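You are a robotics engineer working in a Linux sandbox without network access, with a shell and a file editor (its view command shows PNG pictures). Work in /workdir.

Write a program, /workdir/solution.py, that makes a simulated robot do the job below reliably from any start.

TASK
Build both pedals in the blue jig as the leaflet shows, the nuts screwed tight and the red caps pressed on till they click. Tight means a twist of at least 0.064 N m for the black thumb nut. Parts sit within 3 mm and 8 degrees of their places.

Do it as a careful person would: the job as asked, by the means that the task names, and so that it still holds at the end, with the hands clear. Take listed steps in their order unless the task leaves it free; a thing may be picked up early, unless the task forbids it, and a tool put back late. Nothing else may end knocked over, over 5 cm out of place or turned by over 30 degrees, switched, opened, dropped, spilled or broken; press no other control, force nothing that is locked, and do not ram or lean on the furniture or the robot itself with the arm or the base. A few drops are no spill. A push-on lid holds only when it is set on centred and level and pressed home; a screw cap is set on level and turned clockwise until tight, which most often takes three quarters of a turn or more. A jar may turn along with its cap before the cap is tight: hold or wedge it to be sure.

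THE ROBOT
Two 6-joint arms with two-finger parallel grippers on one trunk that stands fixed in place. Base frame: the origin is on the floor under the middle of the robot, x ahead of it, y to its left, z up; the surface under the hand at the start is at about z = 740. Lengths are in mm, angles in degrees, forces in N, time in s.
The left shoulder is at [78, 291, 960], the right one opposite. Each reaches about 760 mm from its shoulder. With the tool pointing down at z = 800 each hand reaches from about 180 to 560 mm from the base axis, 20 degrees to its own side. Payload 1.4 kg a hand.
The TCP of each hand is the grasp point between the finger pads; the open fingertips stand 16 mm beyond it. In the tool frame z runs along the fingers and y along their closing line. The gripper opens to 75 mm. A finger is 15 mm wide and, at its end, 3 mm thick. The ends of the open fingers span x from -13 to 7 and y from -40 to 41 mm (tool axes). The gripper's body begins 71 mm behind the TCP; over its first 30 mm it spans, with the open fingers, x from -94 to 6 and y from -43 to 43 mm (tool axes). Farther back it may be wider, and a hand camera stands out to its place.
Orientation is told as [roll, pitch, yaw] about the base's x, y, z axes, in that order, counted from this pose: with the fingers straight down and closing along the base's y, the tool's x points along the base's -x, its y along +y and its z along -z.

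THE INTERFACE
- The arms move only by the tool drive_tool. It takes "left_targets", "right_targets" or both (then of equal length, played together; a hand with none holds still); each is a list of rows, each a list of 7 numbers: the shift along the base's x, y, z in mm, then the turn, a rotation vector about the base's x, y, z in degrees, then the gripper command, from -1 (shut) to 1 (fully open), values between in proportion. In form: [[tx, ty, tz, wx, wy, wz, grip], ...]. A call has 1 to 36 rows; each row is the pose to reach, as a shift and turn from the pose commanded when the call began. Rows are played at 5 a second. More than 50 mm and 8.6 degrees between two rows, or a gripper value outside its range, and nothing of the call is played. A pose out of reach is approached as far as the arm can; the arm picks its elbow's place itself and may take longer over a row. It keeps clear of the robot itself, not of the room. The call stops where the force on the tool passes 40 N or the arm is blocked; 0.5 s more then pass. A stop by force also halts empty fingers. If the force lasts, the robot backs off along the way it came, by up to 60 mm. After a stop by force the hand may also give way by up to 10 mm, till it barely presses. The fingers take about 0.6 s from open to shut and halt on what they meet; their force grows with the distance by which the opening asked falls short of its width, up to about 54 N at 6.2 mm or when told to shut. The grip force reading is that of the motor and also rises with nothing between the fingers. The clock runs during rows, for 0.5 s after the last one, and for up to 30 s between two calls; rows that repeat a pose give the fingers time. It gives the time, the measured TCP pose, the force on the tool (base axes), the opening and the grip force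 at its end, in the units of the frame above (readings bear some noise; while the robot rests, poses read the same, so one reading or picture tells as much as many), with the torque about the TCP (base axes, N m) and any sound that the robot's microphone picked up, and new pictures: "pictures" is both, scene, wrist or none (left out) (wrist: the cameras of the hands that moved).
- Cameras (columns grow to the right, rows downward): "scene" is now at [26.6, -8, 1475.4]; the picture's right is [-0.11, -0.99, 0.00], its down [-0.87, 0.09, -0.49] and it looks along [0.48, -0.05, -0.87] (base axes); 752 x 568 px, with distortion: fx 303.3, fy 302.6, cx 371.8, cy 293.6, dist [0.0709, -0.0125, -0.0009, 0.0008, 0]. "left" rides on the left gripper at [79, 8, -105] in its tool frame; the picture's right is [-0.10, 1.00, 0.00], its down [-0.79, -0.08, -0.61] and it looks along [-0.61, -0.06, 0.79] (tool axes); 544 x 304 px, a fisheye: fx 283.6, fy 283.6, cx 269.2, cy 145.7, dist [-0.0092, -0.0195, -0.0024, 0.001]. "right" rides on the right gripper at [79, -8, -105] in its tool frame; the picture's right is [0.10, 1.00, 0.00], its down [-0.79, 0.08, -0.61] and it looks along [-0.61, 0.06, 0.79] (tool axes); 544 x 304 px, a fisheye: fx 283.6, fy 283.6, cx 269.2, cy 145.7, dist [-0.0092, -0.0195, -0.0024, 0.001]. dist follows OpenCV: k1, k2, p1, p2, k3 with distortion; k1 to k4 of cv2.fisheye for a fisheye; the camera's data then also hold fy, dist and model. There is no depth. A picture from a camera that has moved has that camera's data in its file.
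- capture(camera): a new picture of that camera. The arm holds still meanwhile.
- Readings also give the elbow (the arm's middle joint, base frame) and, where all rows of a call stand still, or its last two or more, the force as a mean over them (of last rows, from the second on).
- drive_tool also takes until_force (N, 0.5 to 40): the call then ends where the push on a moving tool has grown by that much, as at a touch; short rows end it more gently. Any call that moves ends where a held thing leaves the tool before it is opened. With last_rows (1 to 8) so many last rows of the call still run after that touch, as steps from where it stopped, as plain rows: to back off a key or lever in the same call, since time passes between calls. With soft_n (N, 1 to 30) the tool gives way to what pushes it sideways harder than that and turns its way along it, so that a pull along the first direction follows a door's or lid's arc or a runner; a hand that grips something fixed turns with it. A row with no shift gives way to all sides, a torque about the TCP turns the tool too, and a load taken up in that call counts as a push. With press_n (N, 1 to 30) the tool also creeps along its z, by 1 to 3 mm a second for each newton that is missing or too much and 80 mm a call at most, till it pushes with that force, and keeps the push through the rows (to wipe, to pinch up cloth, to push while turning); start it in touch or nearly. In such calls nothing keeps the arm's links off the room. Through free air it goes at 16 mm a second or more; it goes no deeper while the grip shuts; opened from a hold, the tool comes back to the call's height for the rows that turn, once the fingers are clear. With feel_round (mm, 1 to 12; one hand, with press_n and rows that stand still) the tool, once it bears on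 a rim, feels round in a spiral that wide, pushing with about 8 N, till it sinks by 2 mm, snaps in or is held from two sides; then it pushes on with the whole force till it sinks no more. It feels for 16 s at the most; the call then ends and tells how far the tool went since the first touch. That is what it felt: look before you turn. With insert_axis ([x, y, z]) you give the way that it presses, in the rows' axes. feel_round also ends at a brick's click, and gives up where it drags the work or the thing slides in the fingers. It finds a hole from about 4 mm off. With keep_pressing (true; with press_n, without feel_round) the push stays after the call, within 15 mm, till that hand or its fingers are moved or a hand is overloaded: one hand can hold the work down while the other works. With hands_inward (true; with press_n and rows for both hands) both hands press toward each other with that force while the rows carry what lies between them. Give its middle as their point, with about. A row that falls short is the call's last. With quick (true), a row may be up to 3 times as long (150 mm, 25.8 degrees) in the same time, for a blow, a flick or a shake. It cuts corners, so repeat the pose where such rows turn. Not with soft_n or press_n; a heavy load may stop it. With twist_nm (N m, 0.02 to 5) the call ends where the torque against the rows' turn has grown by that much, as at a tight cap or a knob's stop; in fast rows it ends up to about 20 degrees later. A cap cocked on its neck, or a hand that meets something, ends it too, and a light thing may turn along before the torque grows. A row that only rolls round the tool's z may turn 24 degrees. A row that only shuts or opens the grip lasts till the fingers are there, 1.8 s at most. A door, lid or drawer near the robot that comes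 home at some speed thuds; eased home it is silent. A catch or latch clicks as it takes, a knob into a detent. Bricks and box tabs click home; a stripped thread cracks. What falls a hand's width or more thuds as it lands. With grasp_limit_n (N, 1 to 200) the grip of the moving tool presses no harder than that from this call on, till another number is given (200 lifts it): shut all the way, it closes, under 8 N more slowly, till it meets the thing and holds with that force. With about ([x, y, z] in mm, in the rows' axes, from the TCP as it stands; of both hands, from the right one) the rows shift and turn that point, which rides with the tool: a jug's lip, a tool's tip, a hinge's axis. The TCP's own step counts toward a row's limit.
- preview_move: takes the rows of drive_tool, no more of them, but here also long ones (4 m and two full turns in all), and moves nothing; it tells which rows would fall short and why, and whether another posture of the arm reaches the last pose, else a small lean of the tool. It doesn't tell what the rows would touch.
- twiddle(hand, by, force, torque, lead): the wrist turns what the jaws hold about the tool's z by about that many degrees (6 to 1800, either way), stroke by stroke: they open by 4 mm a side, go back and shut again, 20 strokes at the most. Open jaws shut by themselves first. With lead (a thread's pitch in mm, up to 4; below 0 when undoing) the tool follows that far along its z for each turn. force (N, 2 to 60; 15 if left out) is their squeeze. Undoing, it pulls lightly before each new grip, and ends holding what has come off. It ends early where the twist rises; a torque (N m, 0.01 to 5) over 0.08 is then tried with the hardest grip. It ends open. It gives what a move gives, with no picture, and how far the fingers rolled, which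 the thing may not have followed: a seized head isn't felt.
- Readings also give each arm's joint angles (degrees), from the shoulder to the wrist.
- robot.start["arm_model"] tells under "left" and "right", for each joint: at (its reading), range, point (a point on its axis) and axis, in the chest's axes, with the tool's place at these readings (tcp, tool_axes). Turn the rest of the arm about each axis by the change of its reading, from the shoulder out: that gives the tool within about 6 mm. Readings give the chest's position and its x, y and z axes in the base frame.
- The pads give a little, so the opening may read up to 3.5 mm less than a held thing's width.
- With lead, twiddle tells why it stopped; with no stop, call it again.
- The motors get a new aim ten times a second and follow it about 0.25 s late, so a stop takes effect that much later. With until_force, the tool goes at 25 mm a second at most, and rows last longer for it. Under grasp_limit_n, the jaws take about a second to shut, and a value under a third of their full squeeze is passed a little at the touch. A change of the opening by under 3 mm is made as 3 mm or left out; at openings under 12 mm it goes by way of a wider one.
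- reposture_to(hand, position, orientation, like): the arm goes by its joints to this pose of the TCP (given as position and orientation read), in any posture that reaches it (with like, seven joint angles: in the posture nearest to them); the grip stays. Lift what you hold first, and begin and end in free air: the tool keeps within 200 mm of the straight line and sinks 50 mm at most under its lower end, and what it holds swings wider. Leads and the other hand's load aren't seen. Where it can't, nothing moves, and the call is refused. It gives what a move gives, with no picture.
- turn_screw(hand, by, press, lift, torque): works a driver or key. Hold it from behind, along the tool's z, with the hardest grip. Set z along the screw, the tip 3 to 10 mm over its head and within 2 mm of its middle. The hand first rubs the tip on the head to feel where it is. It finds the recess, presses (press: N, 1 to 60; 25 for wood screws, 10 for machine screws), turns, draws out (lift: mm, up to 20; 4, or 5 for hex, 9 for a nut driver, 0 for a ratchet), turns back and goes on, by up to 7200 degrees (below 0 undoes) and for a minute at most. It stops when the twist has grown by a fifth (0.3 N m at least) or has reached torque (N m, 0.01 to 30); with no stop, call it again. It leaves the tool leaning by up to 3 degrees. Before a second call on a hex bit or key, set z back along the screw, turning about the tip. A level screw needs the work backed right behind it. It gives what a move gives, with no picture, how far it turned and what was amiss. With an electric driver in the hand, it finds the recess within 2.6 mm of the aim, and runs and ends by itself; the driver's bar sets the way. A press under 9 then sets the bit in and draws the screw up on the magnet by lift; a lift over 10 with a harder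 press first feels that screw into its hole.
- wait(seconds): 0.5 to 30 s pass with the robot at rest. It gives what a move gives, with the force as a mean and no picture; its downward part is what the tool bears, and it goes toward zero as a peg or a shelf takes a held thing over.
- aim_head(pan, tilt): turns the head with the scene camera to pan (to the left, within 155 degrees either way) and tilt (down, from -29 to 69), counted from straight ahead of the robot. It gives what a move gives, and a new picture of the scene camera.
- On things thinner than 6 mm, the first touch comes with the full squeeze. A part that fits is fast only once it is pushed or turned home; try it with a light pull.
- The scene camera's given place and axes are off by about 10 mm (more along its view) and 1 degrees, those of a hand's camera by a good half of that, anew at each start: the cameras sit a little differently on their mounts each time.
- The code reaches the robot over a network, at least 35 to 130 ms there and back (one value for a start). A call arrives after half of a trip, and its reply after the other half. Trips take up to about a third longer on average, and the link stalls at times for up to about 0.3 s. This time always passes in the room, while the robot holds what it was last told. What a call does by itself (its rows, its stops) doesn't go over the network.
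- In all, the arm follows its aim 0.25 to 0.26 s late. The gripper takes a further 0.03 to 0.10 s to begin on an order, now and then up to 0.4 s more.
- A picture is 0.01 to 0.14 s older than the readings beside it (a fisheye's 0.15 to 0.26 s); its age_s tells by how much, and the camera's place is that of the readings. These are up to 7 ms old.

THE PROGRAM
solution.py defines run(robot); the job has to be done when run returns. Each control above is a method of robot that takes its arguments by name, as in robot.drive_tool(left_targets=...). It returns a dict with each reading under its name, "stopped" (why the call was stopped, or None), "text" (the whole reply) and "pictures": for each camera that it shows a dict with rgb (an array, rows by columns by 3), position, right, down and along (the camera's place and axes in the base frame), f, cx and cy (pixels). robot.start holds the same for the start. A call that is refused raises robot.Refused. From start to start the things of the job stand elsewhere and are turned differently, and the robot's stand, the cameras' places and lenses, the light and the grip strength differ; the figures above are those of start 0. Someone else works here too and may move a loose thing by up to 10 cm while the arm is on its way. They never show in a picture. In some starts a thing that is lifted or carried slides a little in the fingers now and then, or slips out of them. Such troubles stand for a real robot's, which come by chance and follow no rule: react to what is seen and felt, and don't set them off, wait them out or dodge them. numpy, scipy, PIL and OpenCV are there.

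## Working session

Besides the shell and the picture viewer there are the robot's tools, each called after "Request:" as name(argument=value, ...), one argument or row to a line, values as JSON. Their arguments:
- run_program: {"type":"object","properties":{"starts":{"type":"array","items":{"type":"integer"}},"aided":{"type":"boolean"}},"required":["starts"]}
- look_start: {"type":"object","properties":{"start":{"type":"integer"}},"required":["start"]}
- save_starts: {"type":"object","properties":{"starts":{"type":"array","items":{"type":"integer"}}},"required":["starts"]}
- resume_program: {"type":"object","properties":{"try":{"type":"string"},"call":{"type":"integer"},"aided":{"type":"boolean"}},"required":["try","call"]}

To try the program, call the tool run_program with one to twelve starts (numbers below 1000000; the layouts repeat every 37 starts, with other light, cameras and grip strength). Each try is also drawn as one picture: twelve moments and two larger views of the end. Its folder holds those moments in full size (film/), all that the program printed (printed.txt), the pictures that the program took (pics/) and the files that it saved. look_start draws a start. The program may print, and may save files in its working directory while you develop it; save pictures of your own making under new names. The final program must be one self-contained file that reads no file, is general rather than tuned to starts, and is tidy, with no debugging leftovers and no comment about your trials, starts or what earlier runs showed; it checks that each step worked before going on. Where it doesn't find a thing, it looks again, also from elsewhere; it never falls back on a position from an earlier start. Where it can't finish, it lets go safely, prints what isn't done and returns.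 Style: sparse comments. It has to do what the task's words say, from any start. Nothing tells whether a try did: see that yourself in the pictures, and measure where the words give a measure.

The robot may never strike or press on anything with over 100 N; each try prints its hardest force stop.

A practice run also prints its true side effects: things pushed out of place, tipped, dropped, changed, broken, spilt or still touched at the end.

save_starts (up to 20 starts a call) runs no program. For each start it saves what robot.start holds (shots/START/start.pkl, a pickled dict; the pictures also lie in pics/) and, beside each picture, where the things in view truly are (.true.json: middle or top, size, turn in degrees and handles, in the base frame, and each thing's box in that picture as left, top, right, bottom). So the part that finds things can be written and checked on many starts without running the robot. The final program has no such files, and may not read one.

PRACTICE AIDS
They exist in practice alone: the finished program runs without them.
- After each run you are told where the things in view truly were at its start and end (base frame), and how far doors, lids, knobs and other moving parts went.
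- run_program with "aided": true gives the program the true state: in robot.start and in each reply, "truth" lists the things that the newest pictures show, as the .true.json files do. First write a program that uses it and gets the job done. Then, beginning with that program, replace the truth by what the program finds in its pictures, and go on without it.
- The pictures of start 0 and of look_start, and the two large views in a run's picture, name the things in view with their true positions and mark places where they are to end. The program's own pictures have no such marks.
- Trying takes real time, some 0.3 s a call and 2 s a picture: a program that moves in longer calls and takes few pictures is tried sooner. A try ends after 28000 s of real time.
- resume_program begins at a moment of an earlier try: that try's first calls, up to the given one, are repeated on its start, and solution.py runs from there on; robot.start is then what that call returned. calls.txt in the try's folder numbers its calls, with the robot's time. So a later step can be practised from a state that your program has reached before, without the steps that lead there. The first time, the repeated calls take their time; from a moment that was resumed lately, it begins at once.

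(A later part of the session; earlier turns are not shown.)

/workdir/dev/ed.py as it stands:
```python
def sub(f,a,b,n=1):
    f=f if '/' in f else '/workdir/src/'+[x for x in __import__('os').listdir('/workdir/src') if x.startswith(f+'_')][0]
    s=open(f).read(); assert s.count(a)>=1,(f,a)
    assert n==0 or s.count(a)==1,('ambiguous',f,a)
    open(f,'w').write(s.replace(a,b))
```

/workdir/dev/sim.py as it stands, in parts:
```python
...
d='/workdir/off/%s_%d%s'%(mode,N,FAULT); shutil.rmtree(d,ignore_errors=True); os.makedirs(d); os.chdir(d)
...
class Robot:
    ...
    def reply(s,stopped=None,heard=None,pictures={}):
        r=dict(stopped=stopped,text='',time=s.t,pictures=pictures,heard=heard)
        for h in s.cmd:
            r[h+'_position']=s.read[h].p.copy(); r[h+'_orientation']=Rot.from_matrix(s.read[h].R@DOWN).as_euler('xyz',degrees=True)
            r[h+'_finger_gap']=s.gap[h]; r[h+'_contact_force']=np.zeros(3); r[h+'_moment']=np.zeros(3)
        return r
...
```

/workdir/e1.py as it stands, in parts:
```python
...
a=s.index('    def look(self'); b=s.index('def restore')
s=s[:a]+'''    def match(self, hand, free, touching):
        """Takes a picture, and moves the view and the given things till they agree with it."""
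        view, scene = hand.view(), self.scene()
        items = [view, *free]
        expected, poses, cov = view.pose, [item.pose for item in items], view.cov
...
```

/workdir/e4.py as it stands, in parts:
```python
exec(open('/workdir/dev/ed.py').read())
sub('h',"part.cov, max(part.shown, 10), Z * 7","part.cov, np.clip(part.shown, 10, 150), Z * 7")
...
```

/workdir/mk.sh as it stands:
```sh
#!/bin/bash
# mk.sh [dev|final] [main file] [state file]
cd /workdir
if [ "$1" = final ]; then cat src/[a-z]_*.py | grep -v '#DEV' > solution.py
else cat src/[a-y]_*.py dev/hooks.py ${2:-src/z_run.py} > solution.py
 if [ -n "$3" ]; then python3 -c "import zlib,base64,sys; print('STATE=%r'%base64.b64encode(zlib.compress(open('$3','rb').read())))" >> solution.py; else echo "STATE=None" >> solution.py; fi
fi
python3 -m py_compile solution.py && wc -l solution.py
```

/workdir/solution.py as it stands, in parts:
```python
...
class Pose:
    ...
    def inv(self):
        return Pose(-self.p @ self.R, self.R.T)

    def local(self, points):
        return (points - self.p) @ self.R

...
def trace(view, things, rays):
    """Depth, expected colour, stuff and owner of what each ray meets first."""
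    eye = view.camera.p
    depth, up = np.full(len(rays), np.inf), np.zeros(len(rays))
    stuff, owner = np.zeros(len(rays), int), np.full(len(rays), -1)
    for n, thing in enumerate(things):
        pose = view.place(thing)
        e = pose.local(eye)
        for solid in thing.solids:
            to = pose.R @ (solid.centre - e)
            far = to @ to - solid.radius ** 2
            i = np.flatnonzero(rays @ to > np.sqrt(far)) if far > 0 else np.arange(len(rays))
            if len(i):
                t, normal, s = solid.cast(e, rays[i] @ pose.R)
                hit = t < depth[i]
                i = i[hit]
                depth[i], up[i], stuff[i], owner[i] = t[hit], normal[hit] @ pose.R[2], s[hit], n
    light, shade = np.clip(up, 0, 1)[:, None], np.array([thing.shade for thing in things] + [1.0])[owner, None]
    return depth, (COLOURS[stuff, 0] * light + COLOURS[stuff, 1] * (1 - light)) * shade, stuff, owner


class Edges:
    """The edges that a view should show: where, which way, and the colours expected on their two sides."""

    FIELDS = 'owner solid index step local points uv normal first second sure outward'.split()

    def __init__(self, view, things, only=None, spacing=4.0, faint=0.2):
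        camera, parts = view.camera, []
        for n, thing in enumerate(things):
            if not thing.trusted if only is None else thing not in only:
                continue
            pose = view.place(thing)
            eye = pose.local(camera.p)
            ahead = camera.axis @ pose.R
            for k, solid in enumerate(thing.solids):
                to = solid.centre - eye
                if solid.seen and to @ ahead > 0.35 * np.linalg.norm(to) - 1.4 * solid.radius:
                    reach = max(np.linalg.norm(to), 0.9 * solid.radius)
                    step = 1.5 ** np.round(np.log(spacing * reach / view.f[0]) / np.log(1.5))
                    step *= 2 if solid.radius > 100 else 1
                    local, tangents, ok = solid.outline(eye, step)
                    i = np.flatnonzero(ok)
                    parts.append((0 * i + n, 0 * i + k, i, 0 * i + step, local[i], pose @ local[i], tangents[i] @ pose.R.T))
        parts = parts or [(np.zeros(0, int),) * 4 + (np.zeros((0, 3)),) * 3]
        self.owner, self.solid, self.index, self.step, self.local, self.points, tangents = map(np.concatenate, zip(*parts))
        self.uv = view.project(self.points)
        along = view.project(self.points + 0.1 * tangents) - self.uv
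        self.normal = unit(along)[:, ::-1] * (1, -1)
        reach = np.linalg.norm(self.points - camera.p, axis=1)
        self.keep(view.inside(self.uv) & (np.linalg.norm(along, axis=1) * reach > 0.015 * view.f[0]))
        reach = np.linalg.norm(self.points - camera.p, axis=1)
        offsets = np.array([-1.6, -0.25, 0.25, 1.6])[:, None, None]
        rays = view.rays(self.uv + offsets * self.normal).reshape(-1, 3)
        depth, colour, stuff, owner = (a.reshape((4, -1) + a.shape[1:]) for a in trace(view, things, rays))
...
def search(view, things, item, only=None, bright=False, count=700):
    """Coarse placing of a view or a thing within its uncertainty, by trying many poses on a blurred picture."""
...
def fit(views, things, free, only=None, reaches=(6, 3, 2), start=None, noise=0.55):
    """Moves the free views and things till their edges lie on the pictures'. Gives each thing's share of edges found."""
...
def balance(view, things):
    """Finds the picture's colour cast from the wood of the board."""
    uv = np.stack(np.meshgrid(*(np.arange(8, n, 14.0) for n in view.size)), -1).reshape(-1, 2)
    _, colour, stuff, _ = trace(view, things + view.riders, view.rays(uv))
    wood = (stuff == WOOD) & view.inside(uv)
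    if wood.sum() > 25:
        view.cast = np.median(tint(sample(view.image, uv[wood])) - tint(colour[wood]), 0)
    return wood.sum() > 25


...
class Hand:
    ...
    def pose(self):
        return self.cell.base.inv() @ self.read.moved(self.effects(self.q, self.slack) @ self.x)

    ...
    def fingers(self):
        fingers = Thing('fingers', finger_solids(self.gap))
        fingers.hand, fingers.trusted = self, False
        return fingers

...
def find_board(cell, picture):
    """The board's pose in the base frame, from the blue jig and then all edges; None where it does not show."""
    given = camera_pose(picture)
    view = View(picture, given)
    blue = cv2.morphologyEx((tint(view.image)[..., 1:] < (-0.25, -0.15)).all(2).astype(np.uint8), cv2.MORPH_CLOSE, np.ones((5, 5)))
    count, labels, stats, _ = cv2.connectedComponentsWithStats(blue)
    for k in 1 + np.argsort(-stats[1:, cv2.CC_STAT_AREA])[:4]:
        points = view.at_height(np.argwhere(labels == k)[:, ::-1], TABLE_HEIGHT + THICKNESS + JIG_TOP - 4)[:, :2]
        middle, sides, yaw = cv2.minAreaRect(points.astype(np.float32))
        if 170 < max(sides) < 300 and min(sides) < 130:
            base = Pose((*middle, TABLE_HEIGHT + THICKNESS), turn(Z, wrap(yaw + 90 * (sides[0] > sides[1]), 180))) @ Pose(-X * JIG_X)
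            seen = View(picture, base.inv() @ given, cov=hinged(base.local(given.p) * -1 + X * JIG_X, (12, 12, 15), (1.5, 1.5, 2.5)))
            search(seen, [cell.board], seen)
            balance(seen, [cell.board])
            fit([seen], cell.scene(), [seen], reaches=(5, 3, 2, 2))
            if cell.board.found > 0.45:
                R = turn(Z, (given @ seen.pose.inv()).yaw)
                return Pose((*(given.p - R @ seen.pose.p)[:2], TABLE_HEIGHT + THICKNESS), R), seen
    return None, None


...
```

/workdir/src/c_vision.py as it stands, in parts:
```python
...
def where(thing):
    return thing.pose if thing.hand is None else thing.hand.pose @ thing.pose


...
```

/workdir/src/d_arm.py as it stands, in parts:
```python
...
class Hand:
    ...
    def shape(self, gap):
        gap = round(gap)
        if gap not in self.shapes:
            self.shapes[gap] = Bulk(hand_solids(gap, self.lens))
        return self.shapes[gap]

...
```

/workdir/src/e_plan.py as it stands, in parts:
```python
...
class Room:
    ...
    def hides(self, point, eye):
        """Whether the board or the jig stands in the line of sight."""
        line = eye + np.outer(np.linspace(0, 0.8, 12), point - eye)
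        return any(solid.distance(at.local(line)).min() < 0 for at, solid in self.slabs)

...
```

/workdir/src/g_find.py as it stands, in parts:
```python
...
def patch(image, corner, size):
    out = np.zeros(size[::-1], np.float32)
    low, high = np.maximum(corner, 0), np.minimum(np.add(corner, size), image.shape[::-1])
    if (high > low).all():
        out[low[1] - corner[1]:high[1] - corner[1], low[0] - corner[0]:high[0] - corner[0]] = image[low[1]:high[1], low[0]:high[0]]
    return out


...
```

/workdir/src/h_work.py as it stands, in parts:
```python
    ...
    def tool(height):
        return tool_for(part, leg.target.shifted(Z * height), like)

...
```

```bash
cd /workdir; cat src/d_arm.py src/e_plan.py
```

```text
DOWN = np.diag([-1.0, 1.0, -1.0])
FULL_GAP = 75.0
SPARE = 4.5  # room between an open finger and the part


class Trouble(Exception):
    """A step did not work."""
    def __init__(self, text): super().__init__(text); say('  raised:', text) #DEV


def attitude(heading, tilt):
    """Tool axes for fingers that point down, tilted toward the heading; the camera trails behind."""
    return turn(Z, heading) @ turn(Y, -tilt) @ DOWN


def spin(axis, angles, v):
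    c, s = np.cos(angles)[:, None], np.sin(angles)[:, None]
    return v * c + np.cross(axis, v) * s + (v @ axis)[..., None] * axis * (1 - c)


def sweep(axis, a, b):
    return np.arctan2(np.cross(a, b) @ axis, (a * b).sum(-1) - (a @ axis) * (b @ axis))


def camera_pose(picture):
    return Pose(picture['position'], square(np.array([picture['right'], picture['down'], picture['along']]).T))


class Arm:
    """Kinematics in the base frame; joint angles are in radians."""

    def __init__(self, model, chest):
        moving = [k for k, (low, high) in enumerate(model['range']) if high > low]
        self.at, self.range = np.radians(model['at'])[moving], np.radians(model['range'])[moving]
        self.points, self.axes = chest @ np.array(model['point'])[moving], unit(np.array(model['axis'])[moving]) @ chest.R.T
        self.tool = chest @ Pose(model['tcp'], square(np.array(model['tool_axes']).T))
        self.wrist = self.points[5] + self.axes[5] * ((self.points[4] - self.points[5]) @ self.axes[5])

    def forward(self, q):
        link, points, axes = Pose(), [], []
        for point, axis, change in zip(self.points, self.axes, q - self.at):
            points.append(link @ point)
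            axes.append(link.R @ axis)
            link = link @ Pose().turned(rot(axis * change), point)
        return link @ self.tool, np.array(points), np.array(axes)

    def inverse(self, p, R):
        """Joint angles for many poses at once, and for each joint the degrees left to its limit."""
        a, P = self.axes, self.points
        G = R @ self.tool.R.T
        wrist = p + G @ (self.wrist - self.tool.p) - P[0]
        d0 = sweep(a[0], self.wrist - P[0], wrist)
        roll, side = spin(a[0], -d0, G @ a[5]), spin(a[0], -d0, G @ a[4])
        u, v = a[1] @ a[5], a[1] @ np.cross(a[4], a[5])
        d4 = np.arcsin(np.clip(roll @ a[1] * np.sign(v) / np.hypot(u, v), -1, 1)) - np.arctan(u / v)
        pitch = sweep(a[1], spin(a[4], d4, a[5]), roll)
        d5 = sweep(a[5], a[4], spin(a[4], -d4, spin(a[1], -pitch, side)))
        span = P[0] + spin(a[0], -d0, wrist) - spin(a[1], pitch, self.wrist - P[3]) - P[1]
        upper, fore = P[2] - P[1], P[3] - P[2]
        lengths = np.linalg.norm(upper) * np.linalg.norm(fore)
        bend = np.arccos(np.clip(((span * span).sum(1) - upper @ upper - fore @ fore) / (2 * lengths), -1, 1))
        bent = sweep(a[1], upper, fore)
        d2 = np.sign(bent) * bend - bent
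        d1 = sweep(a[1], upper + spin(a[1], d2, fore), span)
        q = wrap(self.at + np.c_[d0, d1, d2, pitch - d1 - d2, d4, d5] - self.range.mean(1), 2 * np.pi) + self.range.mean(1)
        room = np.degrees(np.minimum(q - self.range[:, 0], self.range[:, 1] - q))
        room[:, 2] = np.minimum(room[:, 2], np.degrees(bend) - 16)
        room[:, 0] = np.minimum(room[:, 0], (np.hypot(wrist[:, 0], wrist[:, 1]) - 90) / 3)
        return q, room

    def joints(self, pose):
        return self.inverse(pose.p[None], pose.R[None])[0][0]


class Hand:
    """One arm. A Kalman filter, fed by pictures, tells how the true pose differs from the one that the motors read."""

    SPREADS = np.r_[np.radians([1.2, 1.2, 1.2, 2, 2, 2, 0, 0.08, 0.12, 0.5, 0.5, 0, 0, 0, 0, 0.3, 0.3, 0, 0.08]),
                    10, 10, 6, np.radians([0.5, 0.5, 1.3, 0.12, 0.12, 0.2, 0.35, 0.3, 0.25])]
    BACKLASH = np.radians(0.15)
    STIFFNESS = np.array([450, 420, 250, 45, 45, 45]) * 1000.0  # N mm per radian

    def __init__(self, cell, side):
        self.cell, self.robot, self.side = cell, cell.robot, side
        start = self.robot.start
        self.arm = Arm(start['arm_model'][side], Pose(start['chest position'], square(np.array(start['chest axes']).T)))
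        self.x, self.P = np.zeros(len(self.SPREADS)), np.diag(self.SPREADS ** 2)
        self.x[18] = self.BACKLASH
        self.q, self.slack, self.parked = None, 0.0, False
        self.load, self.width = None, 0.0
        self.hear(start)
        self.sent, self.opening = self.read, FULL_GAP
        self.lens = self.mount = self.read.inv() @ camera_pose(start['pictures'][side])
        self.shapes = {}

    def hear(self, reply):
        roll, pitch, yaw = reply[self.side + '_orientation']
        self.gap, self.force = reply[self.side + '_finger_gap'], np.array(reply[self.side + '_contact_force'])
        self.cell.clicked |= any(sound in str(reply.get('heard')) for sound in ('snap', 'click'))
        self.note(Pose(reply[self.side + '_position'], turn(Z, yaw) @ turn(Y, pitch) @ turn(X, roll) @ DOWN))

    def note(self, read):
        q = self.arm.joints(read)
        if self.q is not None:
            self.slack = float(np.clip(self.slack + (q - self.q)[0] / max(self.x[18], self.BACKLASH / 3), -1, 1))
            keep = np.ones(len(self.x))
            keep[-6:] = 0.9 * np.exp(-np.abs(q - self.q) / np.radians(12))
            self.x, self.P = self.x * keep, self.P * np.outer(keep, keep) + np.diag((1 - keep ** 2) * self.SPREADS ** 2)
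        self.read, self.q = read, q

    def effects(self, q, slack):
        """How joint offsets, sag, backlash, the board's place and free play each move the tool."""
        tool, points, axes = self.arm.forward(q)
        J = np.vstack([np.cross(axes, tool.p - points).T, axes.T])
        masses = [((points[1] + points[2]) / 2, 12, 2), ((points[2] + points[3]) / 2, 10, 3), (points[3], 4, 3),
                  (points[5], 4, 5), ((points[5] + tool.p) / 2, 6, 6)]
        torque = sum(weight / 1000 * (np.cross(at - points, -Z) * axes).sum(1) * (np.arange(6) < carriers)
                     for at, weight, carriers in masses)
        return np.hstack([J, J * (torque - (0, 9, 4.5, 0.3, 0, 0)), J * np.tanh(torque / 0.1), -J[:, :1] * slack,
                          lever(tool.p - self.cell.base.p), J])

    @property
    def pose(self):
        return self.cell.base.inv() @ self.read.moved(self.effects(self.q, self.slack) @ self.x)

    @property
    def frame(self):
        """The board's pose as this arm finds it."""
        return self.cell.base.moved(-self.x[19:25])

    @property
    def lag(self):
        return (self.read.p - self.sent.p) @ self.cell.base.R

    def doubt(self):
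        H = both(self.cell.base.R.T) @ self.effects(self.q, self.slack)
        return H, H @ self.P @ H.T + spread(0.25, 0.08)

    def learn(self, pose, cov):
        H, S = self.doubt()
        K = self.P @ H.T @ np.linalg.inv(S)
        self.x = self.x + K @ pose.minus(self.pose)
        self.P = self.P - K @ (S - cov) @ K.T
        self.P = (self.P + self.P.T) / 2

    def aims(self, poses, loose):
        """The readings at which the hand truly has these poses; if loose, the base motor stands in the middle of its play."""
        slack, error, aims = self.slack, self.effects(self.q, self.slack) @ self.x, []
        link = self.q[0] - slack * self.x[18]
        for pose in poses:
            true = self.cell.base @ pose
            for k in range(3):
                q = self.arm.joints(true.moved(-error))
                if k == 1:
                    change = q[0] - slack * self.x[18] - link
                    link += change
                    slack = 0.0 if loose else np.sign(change) if abs(change) > np.radians(0.03) else 0.6 * slack
                error = self.effects(q, slack) @ self.x
            aims.append(true.moved(-error))
        return aims

    def pressing(self, pose, force):
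        """The pose to ask for so that the soft arm, held up at this pose, presses straight down with that force."""
        tool, points, axes = self.arm.forward(self.arm.joints(self.cell.base @ pose))
        J = both(self.cell.base.R.T) @ np.vstack([np.cross(axes, tool.p - points).T, axes.T])
        return pose.moved(-force * J @ (J[2] / self.STIFFNESS))

    def eased(self, poses):
        """Rows from the first pose through the others, set closer near each halt so that the soft arm does not swing."""
        q = self.arm.inverse(np.array([pose.p for pose in poses]), np.array([pose.R for pose in poses]))[0]
        steps = np.degrees(np.abs(np.diff(q[:, :3], axis=0)).max(1))
        way = np.r_[0, steps.cumsum()]
        halts, shares, rows = way[np.r_[True, steps[1:] < 1e-6, True]], np.linspace(0, 1, 21), []
        for a, b, done, step in zip(poses, poses[1:], way, steps):
            left = np.abs(done + step * (shares[1:, None] - 0.025) - halts).min(1)
            time = np.r_[0, np.maximum(1, step / (0.6 + 1.8 * np.sqrt(left))).cumsum() / 20]
            rows += [a.moved(b.minus(a) * share) for share in np.interp(np.linspace(0, time[-1], round(time[-1]) + 1)[1:], time, shares)]
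        return rows

    def drive(self, poses, gap=None, pace=25.0, trim=0.0, dwell=1, loose=False, **options):
        """Goes through these true poses, `pace` mm a row. `trim` is the share of the arm's lag that is made up for."""
        self.opening = self.opening if gap is None else gap
        self.parked = False
        origin = self.sent.moved(trim * self.read.minus(self.sent))
        rows, last = [], origin
        for aim in self.aims(poses, loose) or [origin]:
            step = aim.minus(last)
            count = int(max(np.linalg.norm(step[:3]) / pace, np.degrees(np.linalg.norm(step[3:])) / 8.4)) + 1
            rows += [last.moved(step * (k + 1) / count) for k in range(count)]
            last = aim
        rows += [last] * dwell
        grip = float(np.clip(2 * self.opening / FULL_GAP - 1, -1, 1))
        while rows:
            count = next(n for n in range(min(len(rows), 36), 0, -1) if len(self.eased([origin, *rows[:n]])) <= 36)
            steps = [row.minus(origin) for row in self.eased([origin, *rows[:count]])]
            targets = [[*map(float, np.r_[step[:3], np.degrees(step[3:])]), grip] for step in steps]
            reply = self.robot.drive_tool(**{self.side + '_targets': targets}, **options)
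            self.hear(reply)
            origin, rows = rows[count - 1], rows[count:]
            self.sent = self.read if reply['stopped'] else origin
            if reply['stopped']:
                say('  STOP', reply['stopped'][:150]) #DEV
                break
        if self.load is not None:
            self.check_hold(reply)
        return reply

    def check_hold(self, reply):
        if reply['stopped']:
            self.hear(self.robot.wait(seconds=1))
        if self.gap < 0.65 * self.width:
            part = self.release()
            part.trusted = False
            raise Trouble('the %s slipped out of the fingers' % part.kind)

    def release(self):
        part, self.load = self.load, None
        part.solids = SHAPES[part.kind]
        part.put(where(part), spread(1.5, 3))
        self.drive([], self.width + 2 * SPARE + 1, dwell=3)
        return part

    def reach(self, p, R, margin=6):
        """For poses in the board's frame: joint angles, and a cost that is endless out of reach."""
        q, room = self.arm.inverse(self.frame @ p, self.frame.R @ R)
        return q, np.where(room.min(1) > margin, np.maximum(0, 1 - room / 28) ** 2 @ (3, 3, 9, 3, 3, 3), np.inf)

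    def reaches(self, pose, margin=6):
        return np.isfinite(self.reach(pose.p[None], pose.R[None], margin)[1][0])

    def shape(self, gap):
        gap = round(gap)
        if gap not in self.shapes:
            self.shapes[gap] = Bulk(hand_solids(gap, self.lens))
        return self.shapes[gap]

    def body(self):
        body = Thing('hand', hand_solids(self.gap, self.lens))
        body.hand, body.trusted = self, False
        return body

    def fingers(self):
        fingers = Thing('fingers', finger_solids(self.gap))
        fingers.hand, fingers.trusted = self, False
        return fingers

    def view(self):
        picture = self.robot.capture(camera=self.side)['pictures'][self.side]
        view = View(picture, self.pose, self.mount, self.doubt()[1], self)
        view.riders = [self.fingers()]
        return view

    def calibrate(self, picture):
        """Finds where the camera truly sits from the outline of the open fingers."""
        view = View(picture, Pose(), self.mount, None, self)
        fingers = self.fingers()
        fingers.cov, fingers.trusted = spread(5, 0.35), True
        backdrop = Thing('backdrop', [box((-3000, 3000), (-3000, 3000), (60, 70), OTHER, False)])
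        search(view, [fingers, backdrop], fingers, bright=True)
        found = fit([view], [fingers], [fingers], reaches=(5, 3, 2, 2), start=[Pose()], noise=0.4)
        if found > 0.5:
            self.mount = fingers.pose.inv() @ self.mount
        return found


SYMMETRY = {'spindle': 60, 'body': 180, 'reflector': 180}


class Bulk:
    """Convex blocks that move together."""

    def __init__(self, blocks):
        self.blocks = blocks
        most = max(len(block.planes) for block in blocks)
        self.planes = np.stack([np.resize(block.planes, (most, 4)) for block in blocks], 1).astype(np.float32)
        self.skin = np.vstack([block.skin(15) for block in blocks] + [block.corners for block in blocks])

    def carrying(self, thing, pose):
        corners = [(x, y, z) for x, y, z in itertools.product(*zip(thing.skin.min(0), thing.skin.max(0)))]
        return Bulk(self.blocks + [Block(pose @ corners, OTHER)])


class Room:
    """What a hand must keep clear of. Small solids count by their edges alone."""

    def __init__(self, things, small=100):
        self.points = np.vstack([where(thing) @ thing.skin for thing in things])
        self.slabs = [(where(thing), solid) for thing in things for solid in thing.solids if solid.radius > small]

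    def hides(self, point, eye):
        """Whether the board or the jig stands in the line of sight."""
        line = eye + np.outer(np.linspace(0, 0.8, 12), point - eye)
        return any(solid.distance(at.local(line)).min() < 0 for at, solid in self.slabs)

    def clearance(self, pose, bulk, most=20.0):
        skin = pose @ bulk.skin
        near = self.points[((self.points > skin.min(0) - most) & (self.points < skin.max(0) + most)).all(1)]
        gaps = [solid.distance(at.local(skin)).min() for at, solid in self.slabs]
        if len(near):
            local = np.vstack([pose.local(near).T, np.ones(len(near))]).astype(np.float32)
            gaps.append((bulk.planes @ local).max(0).min())
        return float(min([most, *gaps]))


class Grip:
    """The tool's pose in a part's frame when it holds the part at a point, `depth` along the fingers."""

    def __init__(self, point, R, width, depth, cost, aside=0.3):
        self.pose = Pose(point - R @ (aside, 0, depth), R)
        self.point, self.width, self.cost = np.array(point, float), width, cost
        self.opening = min(FULL_GAP, width + 2 * SPARE)
        self.shallow = cost >= 3  # taken with the fingertips on the ground


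@functools.lru_cache(None)
def fingers_at(gap):
    return Bulk(finger_blocks(gap, 1))


def ring_grip(kind, tilt, below, cost, aside=0.3):
    """A grip whose fingertips end `below` the ring's foot."""
    _, r, _, h, _ = RINGS[kind]
    corner = (6.3 - abs(aside)) * abs(np.sin(np.radians(tilt)))
    depth = 14 - (h / 2 + below - corner) / np.cos(np.radians(tilt))
    return Grip(Z * h / 2, attitude(0, tilt), 2 * r, np.clip(depth, 5, 10 if below > 0 else 14), cost, aside)


def grips_for(kind):
    upright, around = range(-55, 56, 5), range(-140, 141, 5)
    slanted = [t for t in around if 30 < abs(t) < 95]  # for a long part that lies flat
    if kind in RINGS:
        return [ring_grip(kind, t, 3, 0) for t in upright] + [ring_grip(kind, t, -1.3, 3, np.clip(t / 3, -4, 4)) for t in upright]
    if kind == 'spindle':
        grips = [Grip(Z * z, attitude(a, t), width, 5, cost) for a in range(0, 60, 10) for t in upright
                 for z, width, cost in ((60, 8.9, 0), (98, 6.9, 0.7))]
        return grips + [Grip(Z * z, attitude(a, t), width, 11.5, 4 + abs(z - 55) / 15, -2 * np.sign(t)) for a in range(0, 60, 10)
                        for t in slanted for z, width in ((40, 9.7), (60, 8.9), (82, 7.6))]
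    if kind == 'reflector':
        grips = [Grip(Z * 53, attitude(a, t), width, 8, cost) for t in upright for a, width, cost in ((0, 6.6, 0), (90, 13.7, 0.5))]
        return grips + [Grip(Z * 51 - turn(Z, a) @ X * 3.3 * np.sign(t), attitude(a, t), width, depth, 3) for t in slanted
                        for a, width, depth in ((0, 6.6, 8), (90, 13.7, 12 if abs(t) < 70 else 10))]
    if kind == 'cap':
        grips = [Grip(Z * z, attitude(0, t), 26, depth, cost + extra) for t in around
                 for z, cost in ((15, 0), (7, 2), (20, 2)) for depth, extra in ((5, 0), (9, 0.7), (12, 2.5))]
        return grips + [Grip(Z * 13.5, turn(X, a) @ attitude(0, t), 27, depth, cost) for a in (90, -90) for t in (0, 5, 10)
                        for depth, cost in ((6, 2), (13, 3.5), (18, 6))]
    grips = [Grip(Z * 71, attitude(a, t), 25.8, depth, cost) for a in range(0, 180, 15) for t in around
             for depth, cost in ((7, 0), (10, 0.7), (12.5, 3))]
    wings = Room([Thing(kind, SHAPES[kind][1:])], 0)
    for grip in grips:
        grip.cost += 0.8 * max(0, 3.5 - min(wings.clearance(grip.pose, fingers_at(gap)) for gap in (grip.width, grip.opening)))
    grips += [Grip(Z * z, attitude(a, t), 20.2, depth, 0.3 + abs(a) / 20 + cost) for z in (24, 30, 36, 41, 46) for a in (-30, -15, 0, 15, 30)
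              for t in around if abs(t) > 35 for depth, cost in ((8, 0), (11.5, 2))]
    for y in (-36.6, 36.6):
        grips += [Grip((0, y, 56), attitude(90, t), 19.3, 6, 1.5) for t in around]
        grips += [Grip((0, y, z), attitude(0, t), 13, 6, 2.5) for z in (24, 29, 41, 46) for t in around if abs(t) > 35]
        grips += [Grip((0, y, 34.9), turn(X, a) @ attitude(0, t), 61.8, 7, 2) for a in (90, -90) for t in range(0, 360, 10)]
    return grips


@functools.lru_cache(None)
def grips_of(kind):
    own = Room([Thing(kind, SHAPES[kind])], 0)
    return [grip for grip in grips_for(kind) if own.clearance(grip.pose, fingers_at(grip.opening)) > 1.5]


class Stop:
    """A place where a part is taken or left: it moves upright over `rise`, and is let go at one of the heights in `drops`.
    The last carry may only begin at a stop that is ready. A stop without a rise is the hand that holds the part."""

    def __init__(self, pose, rise, drops=(0.0,), cost=0.0, ready=True, room=None, drop_cost=0.04):
        self.pose, self.rise, self.drops, self.cost, self.ready, self.room = pose, rise, drops, cost, ready, room
        self.drop_cost = drop_cost


class Leg:
    """One carry: which hand, which grip, the part's pose at both ends, and the open hand's way in and out."""

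    def __init__(self, router, start, end, cost):
        _, self.hand, self.grip, self.source = router.parts(*start)
        self.stop, _, _, self.target = router.parts(*end)
        self.approach, (self.drop, self.retreat) = router.checked[start][1], router.checked[end]
        self.cost = cost


def awkwardness(R):
    """A hand sees best, and sags least, when it points down with a slight tilt."""
    tilt = np.degrees(np.arctan2(-R[:, 2, 0], -R[:, 2, 2])) - 12
    return (tilt / np.where(tilt > 0, 24, 40)) ** 2 + 12 * R[:, 2, 1] ** 2


class Router:
    """Finds the cheapest carries that take a part to a goal, setting it down on the way where one grip cannot do."""

    def __init__(self, hands, grips, part, room, start, goals, spots=()):
        self.hands, self.grips, self.room, self.stops = hands, grips, room, [start, *goals, *spots]
        self.own, self.goals = Room([Thing(part.kind, SHAPES[part.kind])]), 1 + len(goals)
        self.turns = [Pose(R=turn(Z, a)) for a in range(0, 360, SYMMETRY.get(part.kind, 15))]
        if part.kind in RINGS or part.kind == 'reflector':
            self.turns += [spun @ Pose(Z * part.skin[:, 2].max(), turn(X, 180)) for spun in self.turns]
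        held = [[spun @ grip.pose for spun in self.turns] for grip in grips]
        p, R = np.array([[h.p for h in row] for row in held]), np.array([[h.R for h in row] for row in held])
        self.cost = np.full((len(self.stops), len(hands)) + p.shape[:2], np.inf, np.float32)
        for n, stop in enumerate(self.stops):
            if stop.rise is None:
                self.cost[n] = 0
                continue
            at, axes = stop.pose @ p, stop.pose.R @ R
            usable = (axes[..., 2, 2] < -0.55) & (np.abs(axes[..., 2, 1]) < 0.6)
            at, axes = at[usable], axes[usable]
            for h, hand in enumerate(hands):
                low, high = (hand.reach(at + Z * z, axes)[1] for z in (stop.drops[0], stop.rise + 12))
                self.cost[n, h][usable] = awkwardness(axes) + (low + high) / 2 + stop.cost
        for (h, hand), (g, grip) in itertools.product(enumerate(hands), enumerate(grips)):
            self.cost[0, h, g] += 2 * sum(used is hand and alike(grip, other) for used, other in part.tried)
        self.cost += np.array([grip.cost for grip in grips], np.float32)[:, None] / 2
        self.cost = self.cost.reshape(len(self.stops), -1, len(self.turns))
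        self.useful = np.flatnonzero(np.isfinite(self.cost).any(2).sum(0) > 1)
        self.cost = self.cost[:, self.useful]
        self.best, self.checked = self.cost.min(2), {}

    def parts(self, n, k, s):
        h, g = divmod(self.useful[k], len(self.grips))
        return self.stops[n], self.hands[h], self.grips[g], self.stops[n].pose @ self.turns[s]

    def way_out(self, hand, pose, grip):
        """The shift that takes the open hand clear of the part itself: upward if it can, else back along the fingers."""
        tool = pose @ grip.pose
        for way in (Z, -tool.axis):
            for length in range(8, 130, 8):
                gap = self.own.clearance(grip.pose.shifted(way @ pose.R * length), hand.shape(grip.opening))
                if gap < 1 or not hand.reaches(tool.shifted(way * length)):
                    break
                if gap > 7 and length >= 24:
                    return way * length

    def check(self, n, k, s):
        stop, hand, grip, pose = self.parts(n, k, s)
        if stop.rise is None:
            self.checked[n, k, s] = 0, None
            return
        room, bulk, tool = stop.room or self.room, hand.shape(grip.opening), pose @ grip.pose
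        penalty, way = np.inf, None
        for drop in stop.drops:
            gap = room.clearance(tool.shifted(Z * drop), bulk)
            if drop == stop.drops[-1] or min(gap, room.clearance(tool.shifted(Z * drop), hand.shape(grip.width))) > 2:
                way = self.way_out(hand, pose.shifted(Z * drop), grip) if gap > -0.5 else None
                break
        if way is not None:
            shifts = [Z * z for z in np.arange(drop + 8, stop.rise + 30, 16)] + [Z * drop + way * t for t in (0.5, 1)]
            above = min(room.clearance(tool.shifted(shift), bulk) for shift in shifts)
            if above > 0.5:
                penalty = 1.5 * (1 - min(gap, 5) / 5) ** 2 + 6 * max(0, 1 - gap) + stop.drop_cost * (drop - stop.drops[0])
                penalty += 2 * (1 - min(above, 10) / 10) ** 2 + 12 * max(0, 2 - above) + 4 * room.hides(tool.p + Z * drop, tool @ hand.mount.p + Z * drop)
        self.checked[n, k, s] = drop, way
        self.cost[n, k, s] += penalty
        self.best[n, k] = self.cost[n, k].min()

    def cheapest(self, most_legs):
        """The cost and the chain of (stop, grip) pairs, as far as the checks made so far allow."""
        unready = np.array([0 if stop.ready else np.inf for stop in self.stops], np.float32)
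        fetched = np.where(np.arange(len(self.stops)) == 0, 0, np.inf).astype(np.float32)  # to get the part to each stop
        finish, layers, best = self.best[1:self.goals].min(0), [], (np.inf, [])
        for count in range(most_legs):
            at = np.flatnonzero(np.isfinite(fetched))
            if not len(at):
                break
            holding = fetched[at, None] + self.best[at]
            total = holding + unready[at, None] + finish
            m, k = np.unravel_index(total.argmin(), total.shape)
            if total[m, k] < best[0]:
                chain = [(at[m], k), (1 + self.best[1:self.goals, k].argmin(), k)]
                for before, held in reversed(layers):
                    n = chain[0][0]
                    g = (held.min(0) + self.best[n]).argmin()
                    chain = [(before[held[:, g].argmin()], g), (n, g)] + chain
                best = float(total[m, k]), chain
            if count < most_legs - 1:
                layers.append((at, holding))
                fetched = (holding.min(0) + self.best).min(1) + 3
                fetched[:self.goals] = np.inf
        return best

    def legs(self, most_legs=1):
        for _ in range(4000 if len(self.useful) else 0):
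            cost, chain = self.cheapest(most_legs)
            chain = [(n, k, int(self.cost[n, k].argmin())) for n, k in chain]
            unchecked = {key for key in chain if key not in self.checked}
            if not unchecked:
                return [Leg(self, start, end, cost) for start, end in zip(chain[::2], chain[1::2])]
            for key in unchecked:
                self.check(*key)
        return []


def alike(a, b):
    difference = a.pose.minus(b.pose)
    return np.linalg.norm(a.point - b.point) < 5 and np.degrees(np.linalg.norm(difference[3:])) < 18


def crossing(hand, a, b, bulge, room, bulk, margin):
    """The poses between two, by the joints and with a bulge; None unless they keep the margin from the room."""
    qa, qb = (hand.reach(pose.p[None], pose.R[None])[0][0] for pose in (a, b))
    count = int(max(np.linalg.norm(a.p - b.p) / 12, np.degrees(np.abs(qa - qb).max()) / 4, np.abs(bulge).max() / 1.2)) + 1
    base, floors, path = hand.frame.inv(), [room.clearance(pose, bulk) - 0.5 for pose in (a, b)], {}
    for k in sorted(range(1, count), key=lambda k: -(k & -k)):
        t = k / count
        pose = path[k] = base @ hand.arm.forward(qa + t * (qb - qa) + np.radians(bulge) * np.sin(np.pi * t))[0]
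        needed = min(margin, *(floor + 0.2 * np.linalg.norm(pose.p - end.p) for floor, end in zip(floors, (a, b))))
        if room.clearance(pose, bulk) < needed or bulge.any() and 0.15 < t < 0.85 and not hand.reaches(pose):
            return None
    return [path[k] for k in range(2, count - 1, 2)]


def free_path(hand, goal, room, bulk):
    """Poses that lead to the goal clear of the room: up, across by the joints, and down."""
    ends = []
    for pose in (hand.pose, goal):
        least, lifts = min(room.clearance(pose, bulk), 3) - 0.5, [pose]
        for z in range(15, 181, 15):
            lifted = pose.shifted(Z * z)
            if not hand.reaches(lifted) or room.clearance(lifted, bulk) < least:
                break
            lifts.append(lifted)
        ends.append(lifts)
    steps = [{min(k, len(lifts) - 1) for k in (0, 2, 4, 7, 10, 12)} for lifts in ends]
    plain = np.array([(0, out - up, -out, 0, 0, 0) for up in (0, 15, 30, 50) for out in (0, 12)], float)
    wild = np.random.default_rng(0).normal(0, 20, (40, 6))
    for margin, bulges in ((14, plain), (7, plain), (7, wild)):
        for i, j, bulge in sorted(itertools.product(*steps, bulges), key=lambda way: 15 * (way[0] + way[1]) + 4 * np.abs(way[2]).sum()):
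            a, b = ends[0][i], ends[1][j]
            path = crossing(hand, a, b, bulge, room, bulk, margin)
            if path is not None:
                return [a] * (2 if i else 0) + path + [b] * (2 if j else 0) + [goal]
    raise Trouble('no free way for the %s hand' % hand.side)
```

```bash
cd /workdir; export OMP_NUM_THREADS=1; rm -rf bak/src_r032; cp -r src bak/src_r032; ./mk.sh final; python3 - <<'EOF'
import ast,re,collections
s=open('/workdir/solution.py').read(); t=ast.parse(s)
loads=collections.Counter(); attrs=collections.Counter(); stores=set(); astores=set(); defs=set()
for n in ast.walk(t):
    if isinstance(n,ast.Name): (loads.update([n.id]) if isinstance(n.ctx,ast.Load) else stores.add(n.id))
    if isinstance(n,ast.Attribute): (attrs.update([n.attr]) if isinstance(n.ctx,ast.Load) else astores.add(n.attr))
    if isinstance(n,(ast.FunctionDef,ast.ClassDef)): defs.add(n.name)
print('unused defs',[d for d in defs if not loads[d] and not attrs[d] and not d.startswith('__')])
print('unused names',[d for d in stores if not loads[d]])
print('unused attrs',[d for d in astores if not attrs[d]])
import builtins
args={a.arg for n in ast.walk(t) if isinstance(n,ast.arguments) for a in n.args+n.kwonlyargs+[x for x in (n.vararg,n.kwarg) if x]}
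print('undefined',[d for d in loads if d not in stores|defs|args and not hasattr(builtins,d)])
for f in ast.walk(t):
    if isinstance(f,ast.FunctionDef):
        L={n.id for n in ast.walk(f) if isinstance(n,ast.Name) and isinstance(n.ctx,ast.Load)}
        S={n.id for n in ast.walk(f) if isinstance(n,ast.Name) and isinstance(n.ctx,ast.Store)}|{a.arg for a in f.args.args}
        u=[x for x in S-L if x not in('_','self')]
        if u: print(f.name,u)
print('max line',max(map(len,s.splitlines())), sum(len(l)>140 for l in s.splitlines()))
print([l for l in s.splitlines() if re.search(r'\b(trial|start \d|run \d|debug|DEV|say\(|stamp|TODO|open\()',l)])
EOF
head -5 solution.py; cat dev/sim.py | head -30
```

```text
2311 solution.py
unused defs []
unused names ['FIELDS', 'STIFFNESS', 'BACKLASH', '_', 'SPREADS']
unused attrs ['step', 'force', 'solid']
undefined ['contextlib', 'np', 'functools', 'ConvexHull', 'cv2', 'itertools', 'trouble']
find_board ['count']
max line 154 4
[]
import contextlib
import functools
import itertools

import cv2
# offline harness: python3 dev/sim.py stub|render start [faults]
import sys,os,pickle,json,time,glob,shutil
mode,N=sys.argv[1],int(sys.argv[2]); FAULT=sys.argv[3] if len(sys.argv)>3 else ''
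d='/workdir/off/%s_%d%s'%(mode,N,FAULT); shutil.rmtree(d,ignore_errors=True); os.makedirs(d); os.chdir(d)
for _f in sorted(glob.glob('/workdir/src/[a-y]_*.py'))+['/workdir/dev/hooks.py',os.environ.get('MAIN','/workdir/src/z_run.py')]: exec(compile(open(_f).read(),_f,'exec'))
STATE=None
from scipy.spatial.transform import Rotation as Rot
rng=np.random.default_rng(N)
def truths(n): return [t for c in ('scene','left','right') for t in json.load(open(f'/workdir/shots/{n%37}/pics/000_{c}.true.json'))['things']]
O=np.mean(np.unique([t['centre'] for t in truths(N) if t['name']=='large pedal bearing'],axis=0),0); O[2]=752
BASE=Pose(O)
def world():
    W=[Thing(k,SHAPES[k],Pose(p)) for k,p in HOMES]
    for c,t in {tuple(t['centre']):t for t in truths(N) if t['name']=='pedal body'}.items():
        p=np.array(c)-O; yaw,tilt=t['yaw'],t['tilt']; flip=180*rng.integers(2)
        R=turn(Z,yaw+90+flip)@turn(Y,tilt if tilt>20 else 0)
        if N%37==15 and p[1]>0: R=turn(Z,yaw+flip+90)@turn(X,90); p=np.array((216,143,31.))
        W.append(Thing('body',SHAPES['body'],Pose(p-R@(0,0,40),R)))
    caps=pickle.load(open('/workdir/dev/caps.pkl','rb')).get(N%37,[])[:2]; caps=[c for c in caps if c[0][0]<310]
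    for kind,count in (('body',2-sum(w.kind=='body' for w in W)),('cap',2)):
      for k in range(count):
        if kind=='cap' and k<len(caps):
            p,ax=caps[k]; R=swing(Z,ax*rng.choice((1,-1))) if abs(ax[2])<.5 else np.eye(3)
            p=np.r_[p[:2],floor_at(p)+(13 if abs(ax[2])<.5 else 13.5)]; W.append(Thing('cap',SHAPES['cap'],Pose(p-R@(0,0,13.5),R)))
        else:
            W.append(Thing(kind,SHAPES[kind])); scatter(W[-1],W)
    return W
def scatter(w,W,near=None,rest=None):
    sh=Silhouette(w.kind,[],[]); pts=np.vstack([o.pose@o.skin for o in W if o is not w]+[BOARD.skin[BOARD.skin[:,2]>1]])
    for _ in range(5000):
```

```bash
cd /workdir; export OMP_NUM_THREADS=1; grep -n -E "\.(solid|index|step|local)\b" dev/*.py | grep -v -E "\.index\(|\.local\(" | head; grep -n "balance(\|calibrate(" src/*.py dev/*.py | cut -c1-140; awk 'length>140 {print FILENAME":"FNR": "length}' solution.py; python3 - <<'EOF'
exec(open('/workdir/dev/ed.py').read())
sub('c',"FIELDS = 'owner solid index step local points uv normal first second sure outward'.split()","FIELDS = 'owner points uv normal first second sure outward'.split()")
sub('c',"            for k, solid in enumerate(thing.solids):\n                to = solid.centre - eye","            for solid in thing.solids:\n                to = solid.centre - eye")
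sub('c',"""                    i = np.flatnonzero(ok)
                    parts.append((0 * i + n, 0 * i + k, i, 0 * i + step, local[i], pose @ local[i], tangents[i] @ pose.R.T))
        parts = parts or [(np.zeros(0, int),) * 4 + (np.zeros((0, 3)),) * 3]
        self.owner, self.solid, self.index, self.step, self.local, self.points, tangents = map(np.concatenate, zip(*parts))
""","""                    parts.append((np.full(ok.sum(), n), pose @ local[ok], tangents[ok] @ pose.R.T))
        parts = parts or [(np.zeros(0, int), np.zeros((0, 3)), np.zeros((0, 3)))]
        self.owner, self.points, tangents = map(np.concatenate, zip(*parts))
""")
sub('c',"\n    return wood.sum() > 25","")
sub('d',"        self.gap, self.force = reply[self.side + '_finger_gap'], np.array(reply[self.side + '_contact_force'])\n","        self.gap = reply[self.side + '_finger_gap']\n        self.force = np.array(reply[self.side + '_contact_force']) #DEV\n")
sub('d',"""        found = fit([view], [fingers], [fingers], reaches=(5, 3, 2, 2), start=[Pose()], noise=0.4)
        if found > 0.5:
            self.mount = fingers.pose.inv() @ self.mount
        return found
""","""        if fit([view], [fingers], [fingers], reaches=(5, 3, 2, 2), start=[Pose()], noise=0.4) > 0.5:
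            self.mount = fingers.pose.inv() @ self.mount
""")
sub('g',"count, labels, stats, _ = cv2","_, labels, stats, _ = cv2")
EOF
./mk.sh final; awk 'length>140 {print FNR": "$0}' solution.py; grep -n "bright" src/*.py | cut -c1-120
```

```text
dev/dims.py:22:        for o,s in set(zip(e.owner,e.solid)):
dev/dims.py:23:            i=np.flatnonzero((e.owner==o)&(e.solid==s)); A=T[o].solids[s]
dev/dims.py:29:                if len(P)<=e.index[i].max(): continue
dev/dims.py:30:                P=th.pose@P[e.index[i]]
dev/resid.py:16:            s=t.solids[E.solid[i]]; c=v.project(P@s.centre)
dev/resid.py:17:            out.append((E.solid[i],*E.local[i],v.miss[i]*d/v.f[0]*np.sign((E.uv[i]-c)@E.normal[i]),v.weight[i],d))
src/c_vision.py:378:def balance(view, things):
src/d_arm.py:255:    def calibrate(self, picture):
src/f_cell.py:18:            hand.calibrate(robot.start['pictures'][hand.side])
src/f_cell.py:78:            balance(view, scene)
src/g_find.py:179:            balance(seen, [cell.board])
dev/ba.py:47:        search(v,T+v.riders,v); t1=time.time(); balance(v,T)
dev/colstat.py:11:    balance(v,T); E=Edges(v,T+v.riders,faint=0.1)
dev/dims.py:19:        W=Ws[v.start]; T=W[0]; sc=T+v.riders; balance(v,T)
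dev/resid.py:9:        balance(v,T); v.cov=spread(1,.3)
dev/small.py:12:        search(v,T+v.riders,v); balance(v,T); q=fit([v],T,[v],reaches=(9,6,4,3),start=[v.read]); e=v.pose.minus(v.read)
dev/x1.py:54:    for h in c.hands: say('cal',h.calibrate(robot.start['pictures'][h.side]))
dev/x4.py:5:    for h in c.hands: say('cal',h.calibrate(robot.start['pictures'][h.side]))
dev/x_swing.py:21:            search(view, cell.scene() + view.riders, view, only=cell.scene()); balance(view, cell.scene())
solution.py:592: 144
solution.py:1112: 141
solution.py:1214: 154
solution.py:1540: 148
2307 solution.py
591:         expected = np.where(self.sure[:, 1:, None], self.second[:, None], after) - np.where(self.sure[:, :1, None], self.first[:, None], before)
1108:     grips += [Grip(Z * z, attitude(a, t), 20.2, depth, 0.3 + abs(a) / 20 + cost) for z in (24, 30, 36, 41, 46) for a in (-30, -15, 0, 15, 30)
1210:                 penalty += 2 * (1 - min(above, 10) / 10) ** 2 + 12 * max(0, 2 - above) + 4 * room.hides(tool.p + Z * drop, tool @ hand.mount.p + Z * drop)
1536:                     sums = cv2.matchTemplate(patch(votes, corner - wide, np.add(mask.shape[::-1], 2 * wide)), mask.astype(np.float32), cv2.TM_CCORR)
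src/c_vision.py:280:def search(view, things, item, only=None, bright=False, count=700):
src/c_vision.py:288:    known = edges.sure.all(1) | bright
src/d_arm.py:262:        search(view, [fingers, backdrop], fingers, bright=True)
```

```bash
cd /workdir; export OMP_NUM_THREADS=1; python3 - <<'EOF'
exec(open('/workdir/dev/ed.py').read())
sub('c',"        expected = np.where(self.sure[:, 1:, None], self.second[:, None], after) - np.where(self.sure[:, :1, None], self.first[:, None], before)\n",
"        expected = (np.where(self.sure[:, 1:, None], self.second[:, None], after)\n                    - np.where(self.sure[:, :1, None], self.first[:, None], before))\n")
sub('e',""" for z in (24, 30, 36, 41, 46) for a in (-30, -15, 0, 15, 30)
              for t in around if abs(t) > 35 for depth""",""" for z in (24, 30, 36, 41, 46)
              for a in (-30, -15, 0, 15, 30) for t in around if abs(t) > 35 for depth""")
sub('e',"                penalty += 2 * (1 - min(above, 10) / 10) ** 2 + 12 * max(0, 2 - above) + 4 * room.hides(tool.p + Z * drop, tool @ hand.mount.p + Z * drop)\n",
"                penalty += 2 * (1 - min(above, 10) / 10) ** 2 + 12 * max(0, 2 - above)\n                penalty += 4 * room.hides(tool.p + Z * drop, tool @ hand.mount.p + Z * drop)\n")
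sub('g',"                    sums = cv2.matchTemplate(patch(votes, corner - wide, np.add(mask.shape[::-1], 2 * wide)), mask.astype(np.float32), cv2.TM_CCORR)\n",
"                    around = patch(votes, corner - wide, np.add(mask.shape[::-1], 2 * wide))\n                    sums = cv2.matchTemplate(around, mask.astype(np.float32), cv2.TM_CCORR)\n")
sub('a',"import contextlib\nimport functools",'"""Builds two pedals in the jig. A model of the board and parts, fitted to the cameras\' pictures, guides both hands."""\nimport contextlib\nimport functools')
EOF
(timeout 550 python3 dev/sim.py stub 11 > o1.txt 2>&1 & timeout 550 python3 dev/sim.py render 3 > o2.txt 2>&1; wait); tail -3 o1.txt o2.txt | cut -c1-200
```

```text
tail: option used in invalid context -- 3
```

```bash
cd /workdir; tail -n 3 o1.txt | cut -c1-200; tail -n 3 o2.txt | cut -c1-200; ./mk.sh final; rm -rf bak/src_r032; cp -r src bak/src_r032; cp solution.py bak/final_r032.py; python3 -c "
print([(s,s%37) for s in (284,291,298,267,273,306,269,281,263,275,289,296)])"
```

```text
Both pedals are built.
stub 11  placed 20 of 20 sim t 1280 cpu 72 looks 187 {'WORLD coll': 96, 'set down': 3}
Both pedals are built.
render 3  placed 20 of 20 sim t 1224 cpu 158 looks 173 {'set down': 1}
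2311 solution.py
[(284, 25), (291, 32), (298, 2), (267, 8), (273, 14), (306, 10), (269, 10), (281, 22), (263, 4), (275, 16), (289, 30), (296, 0)]
```

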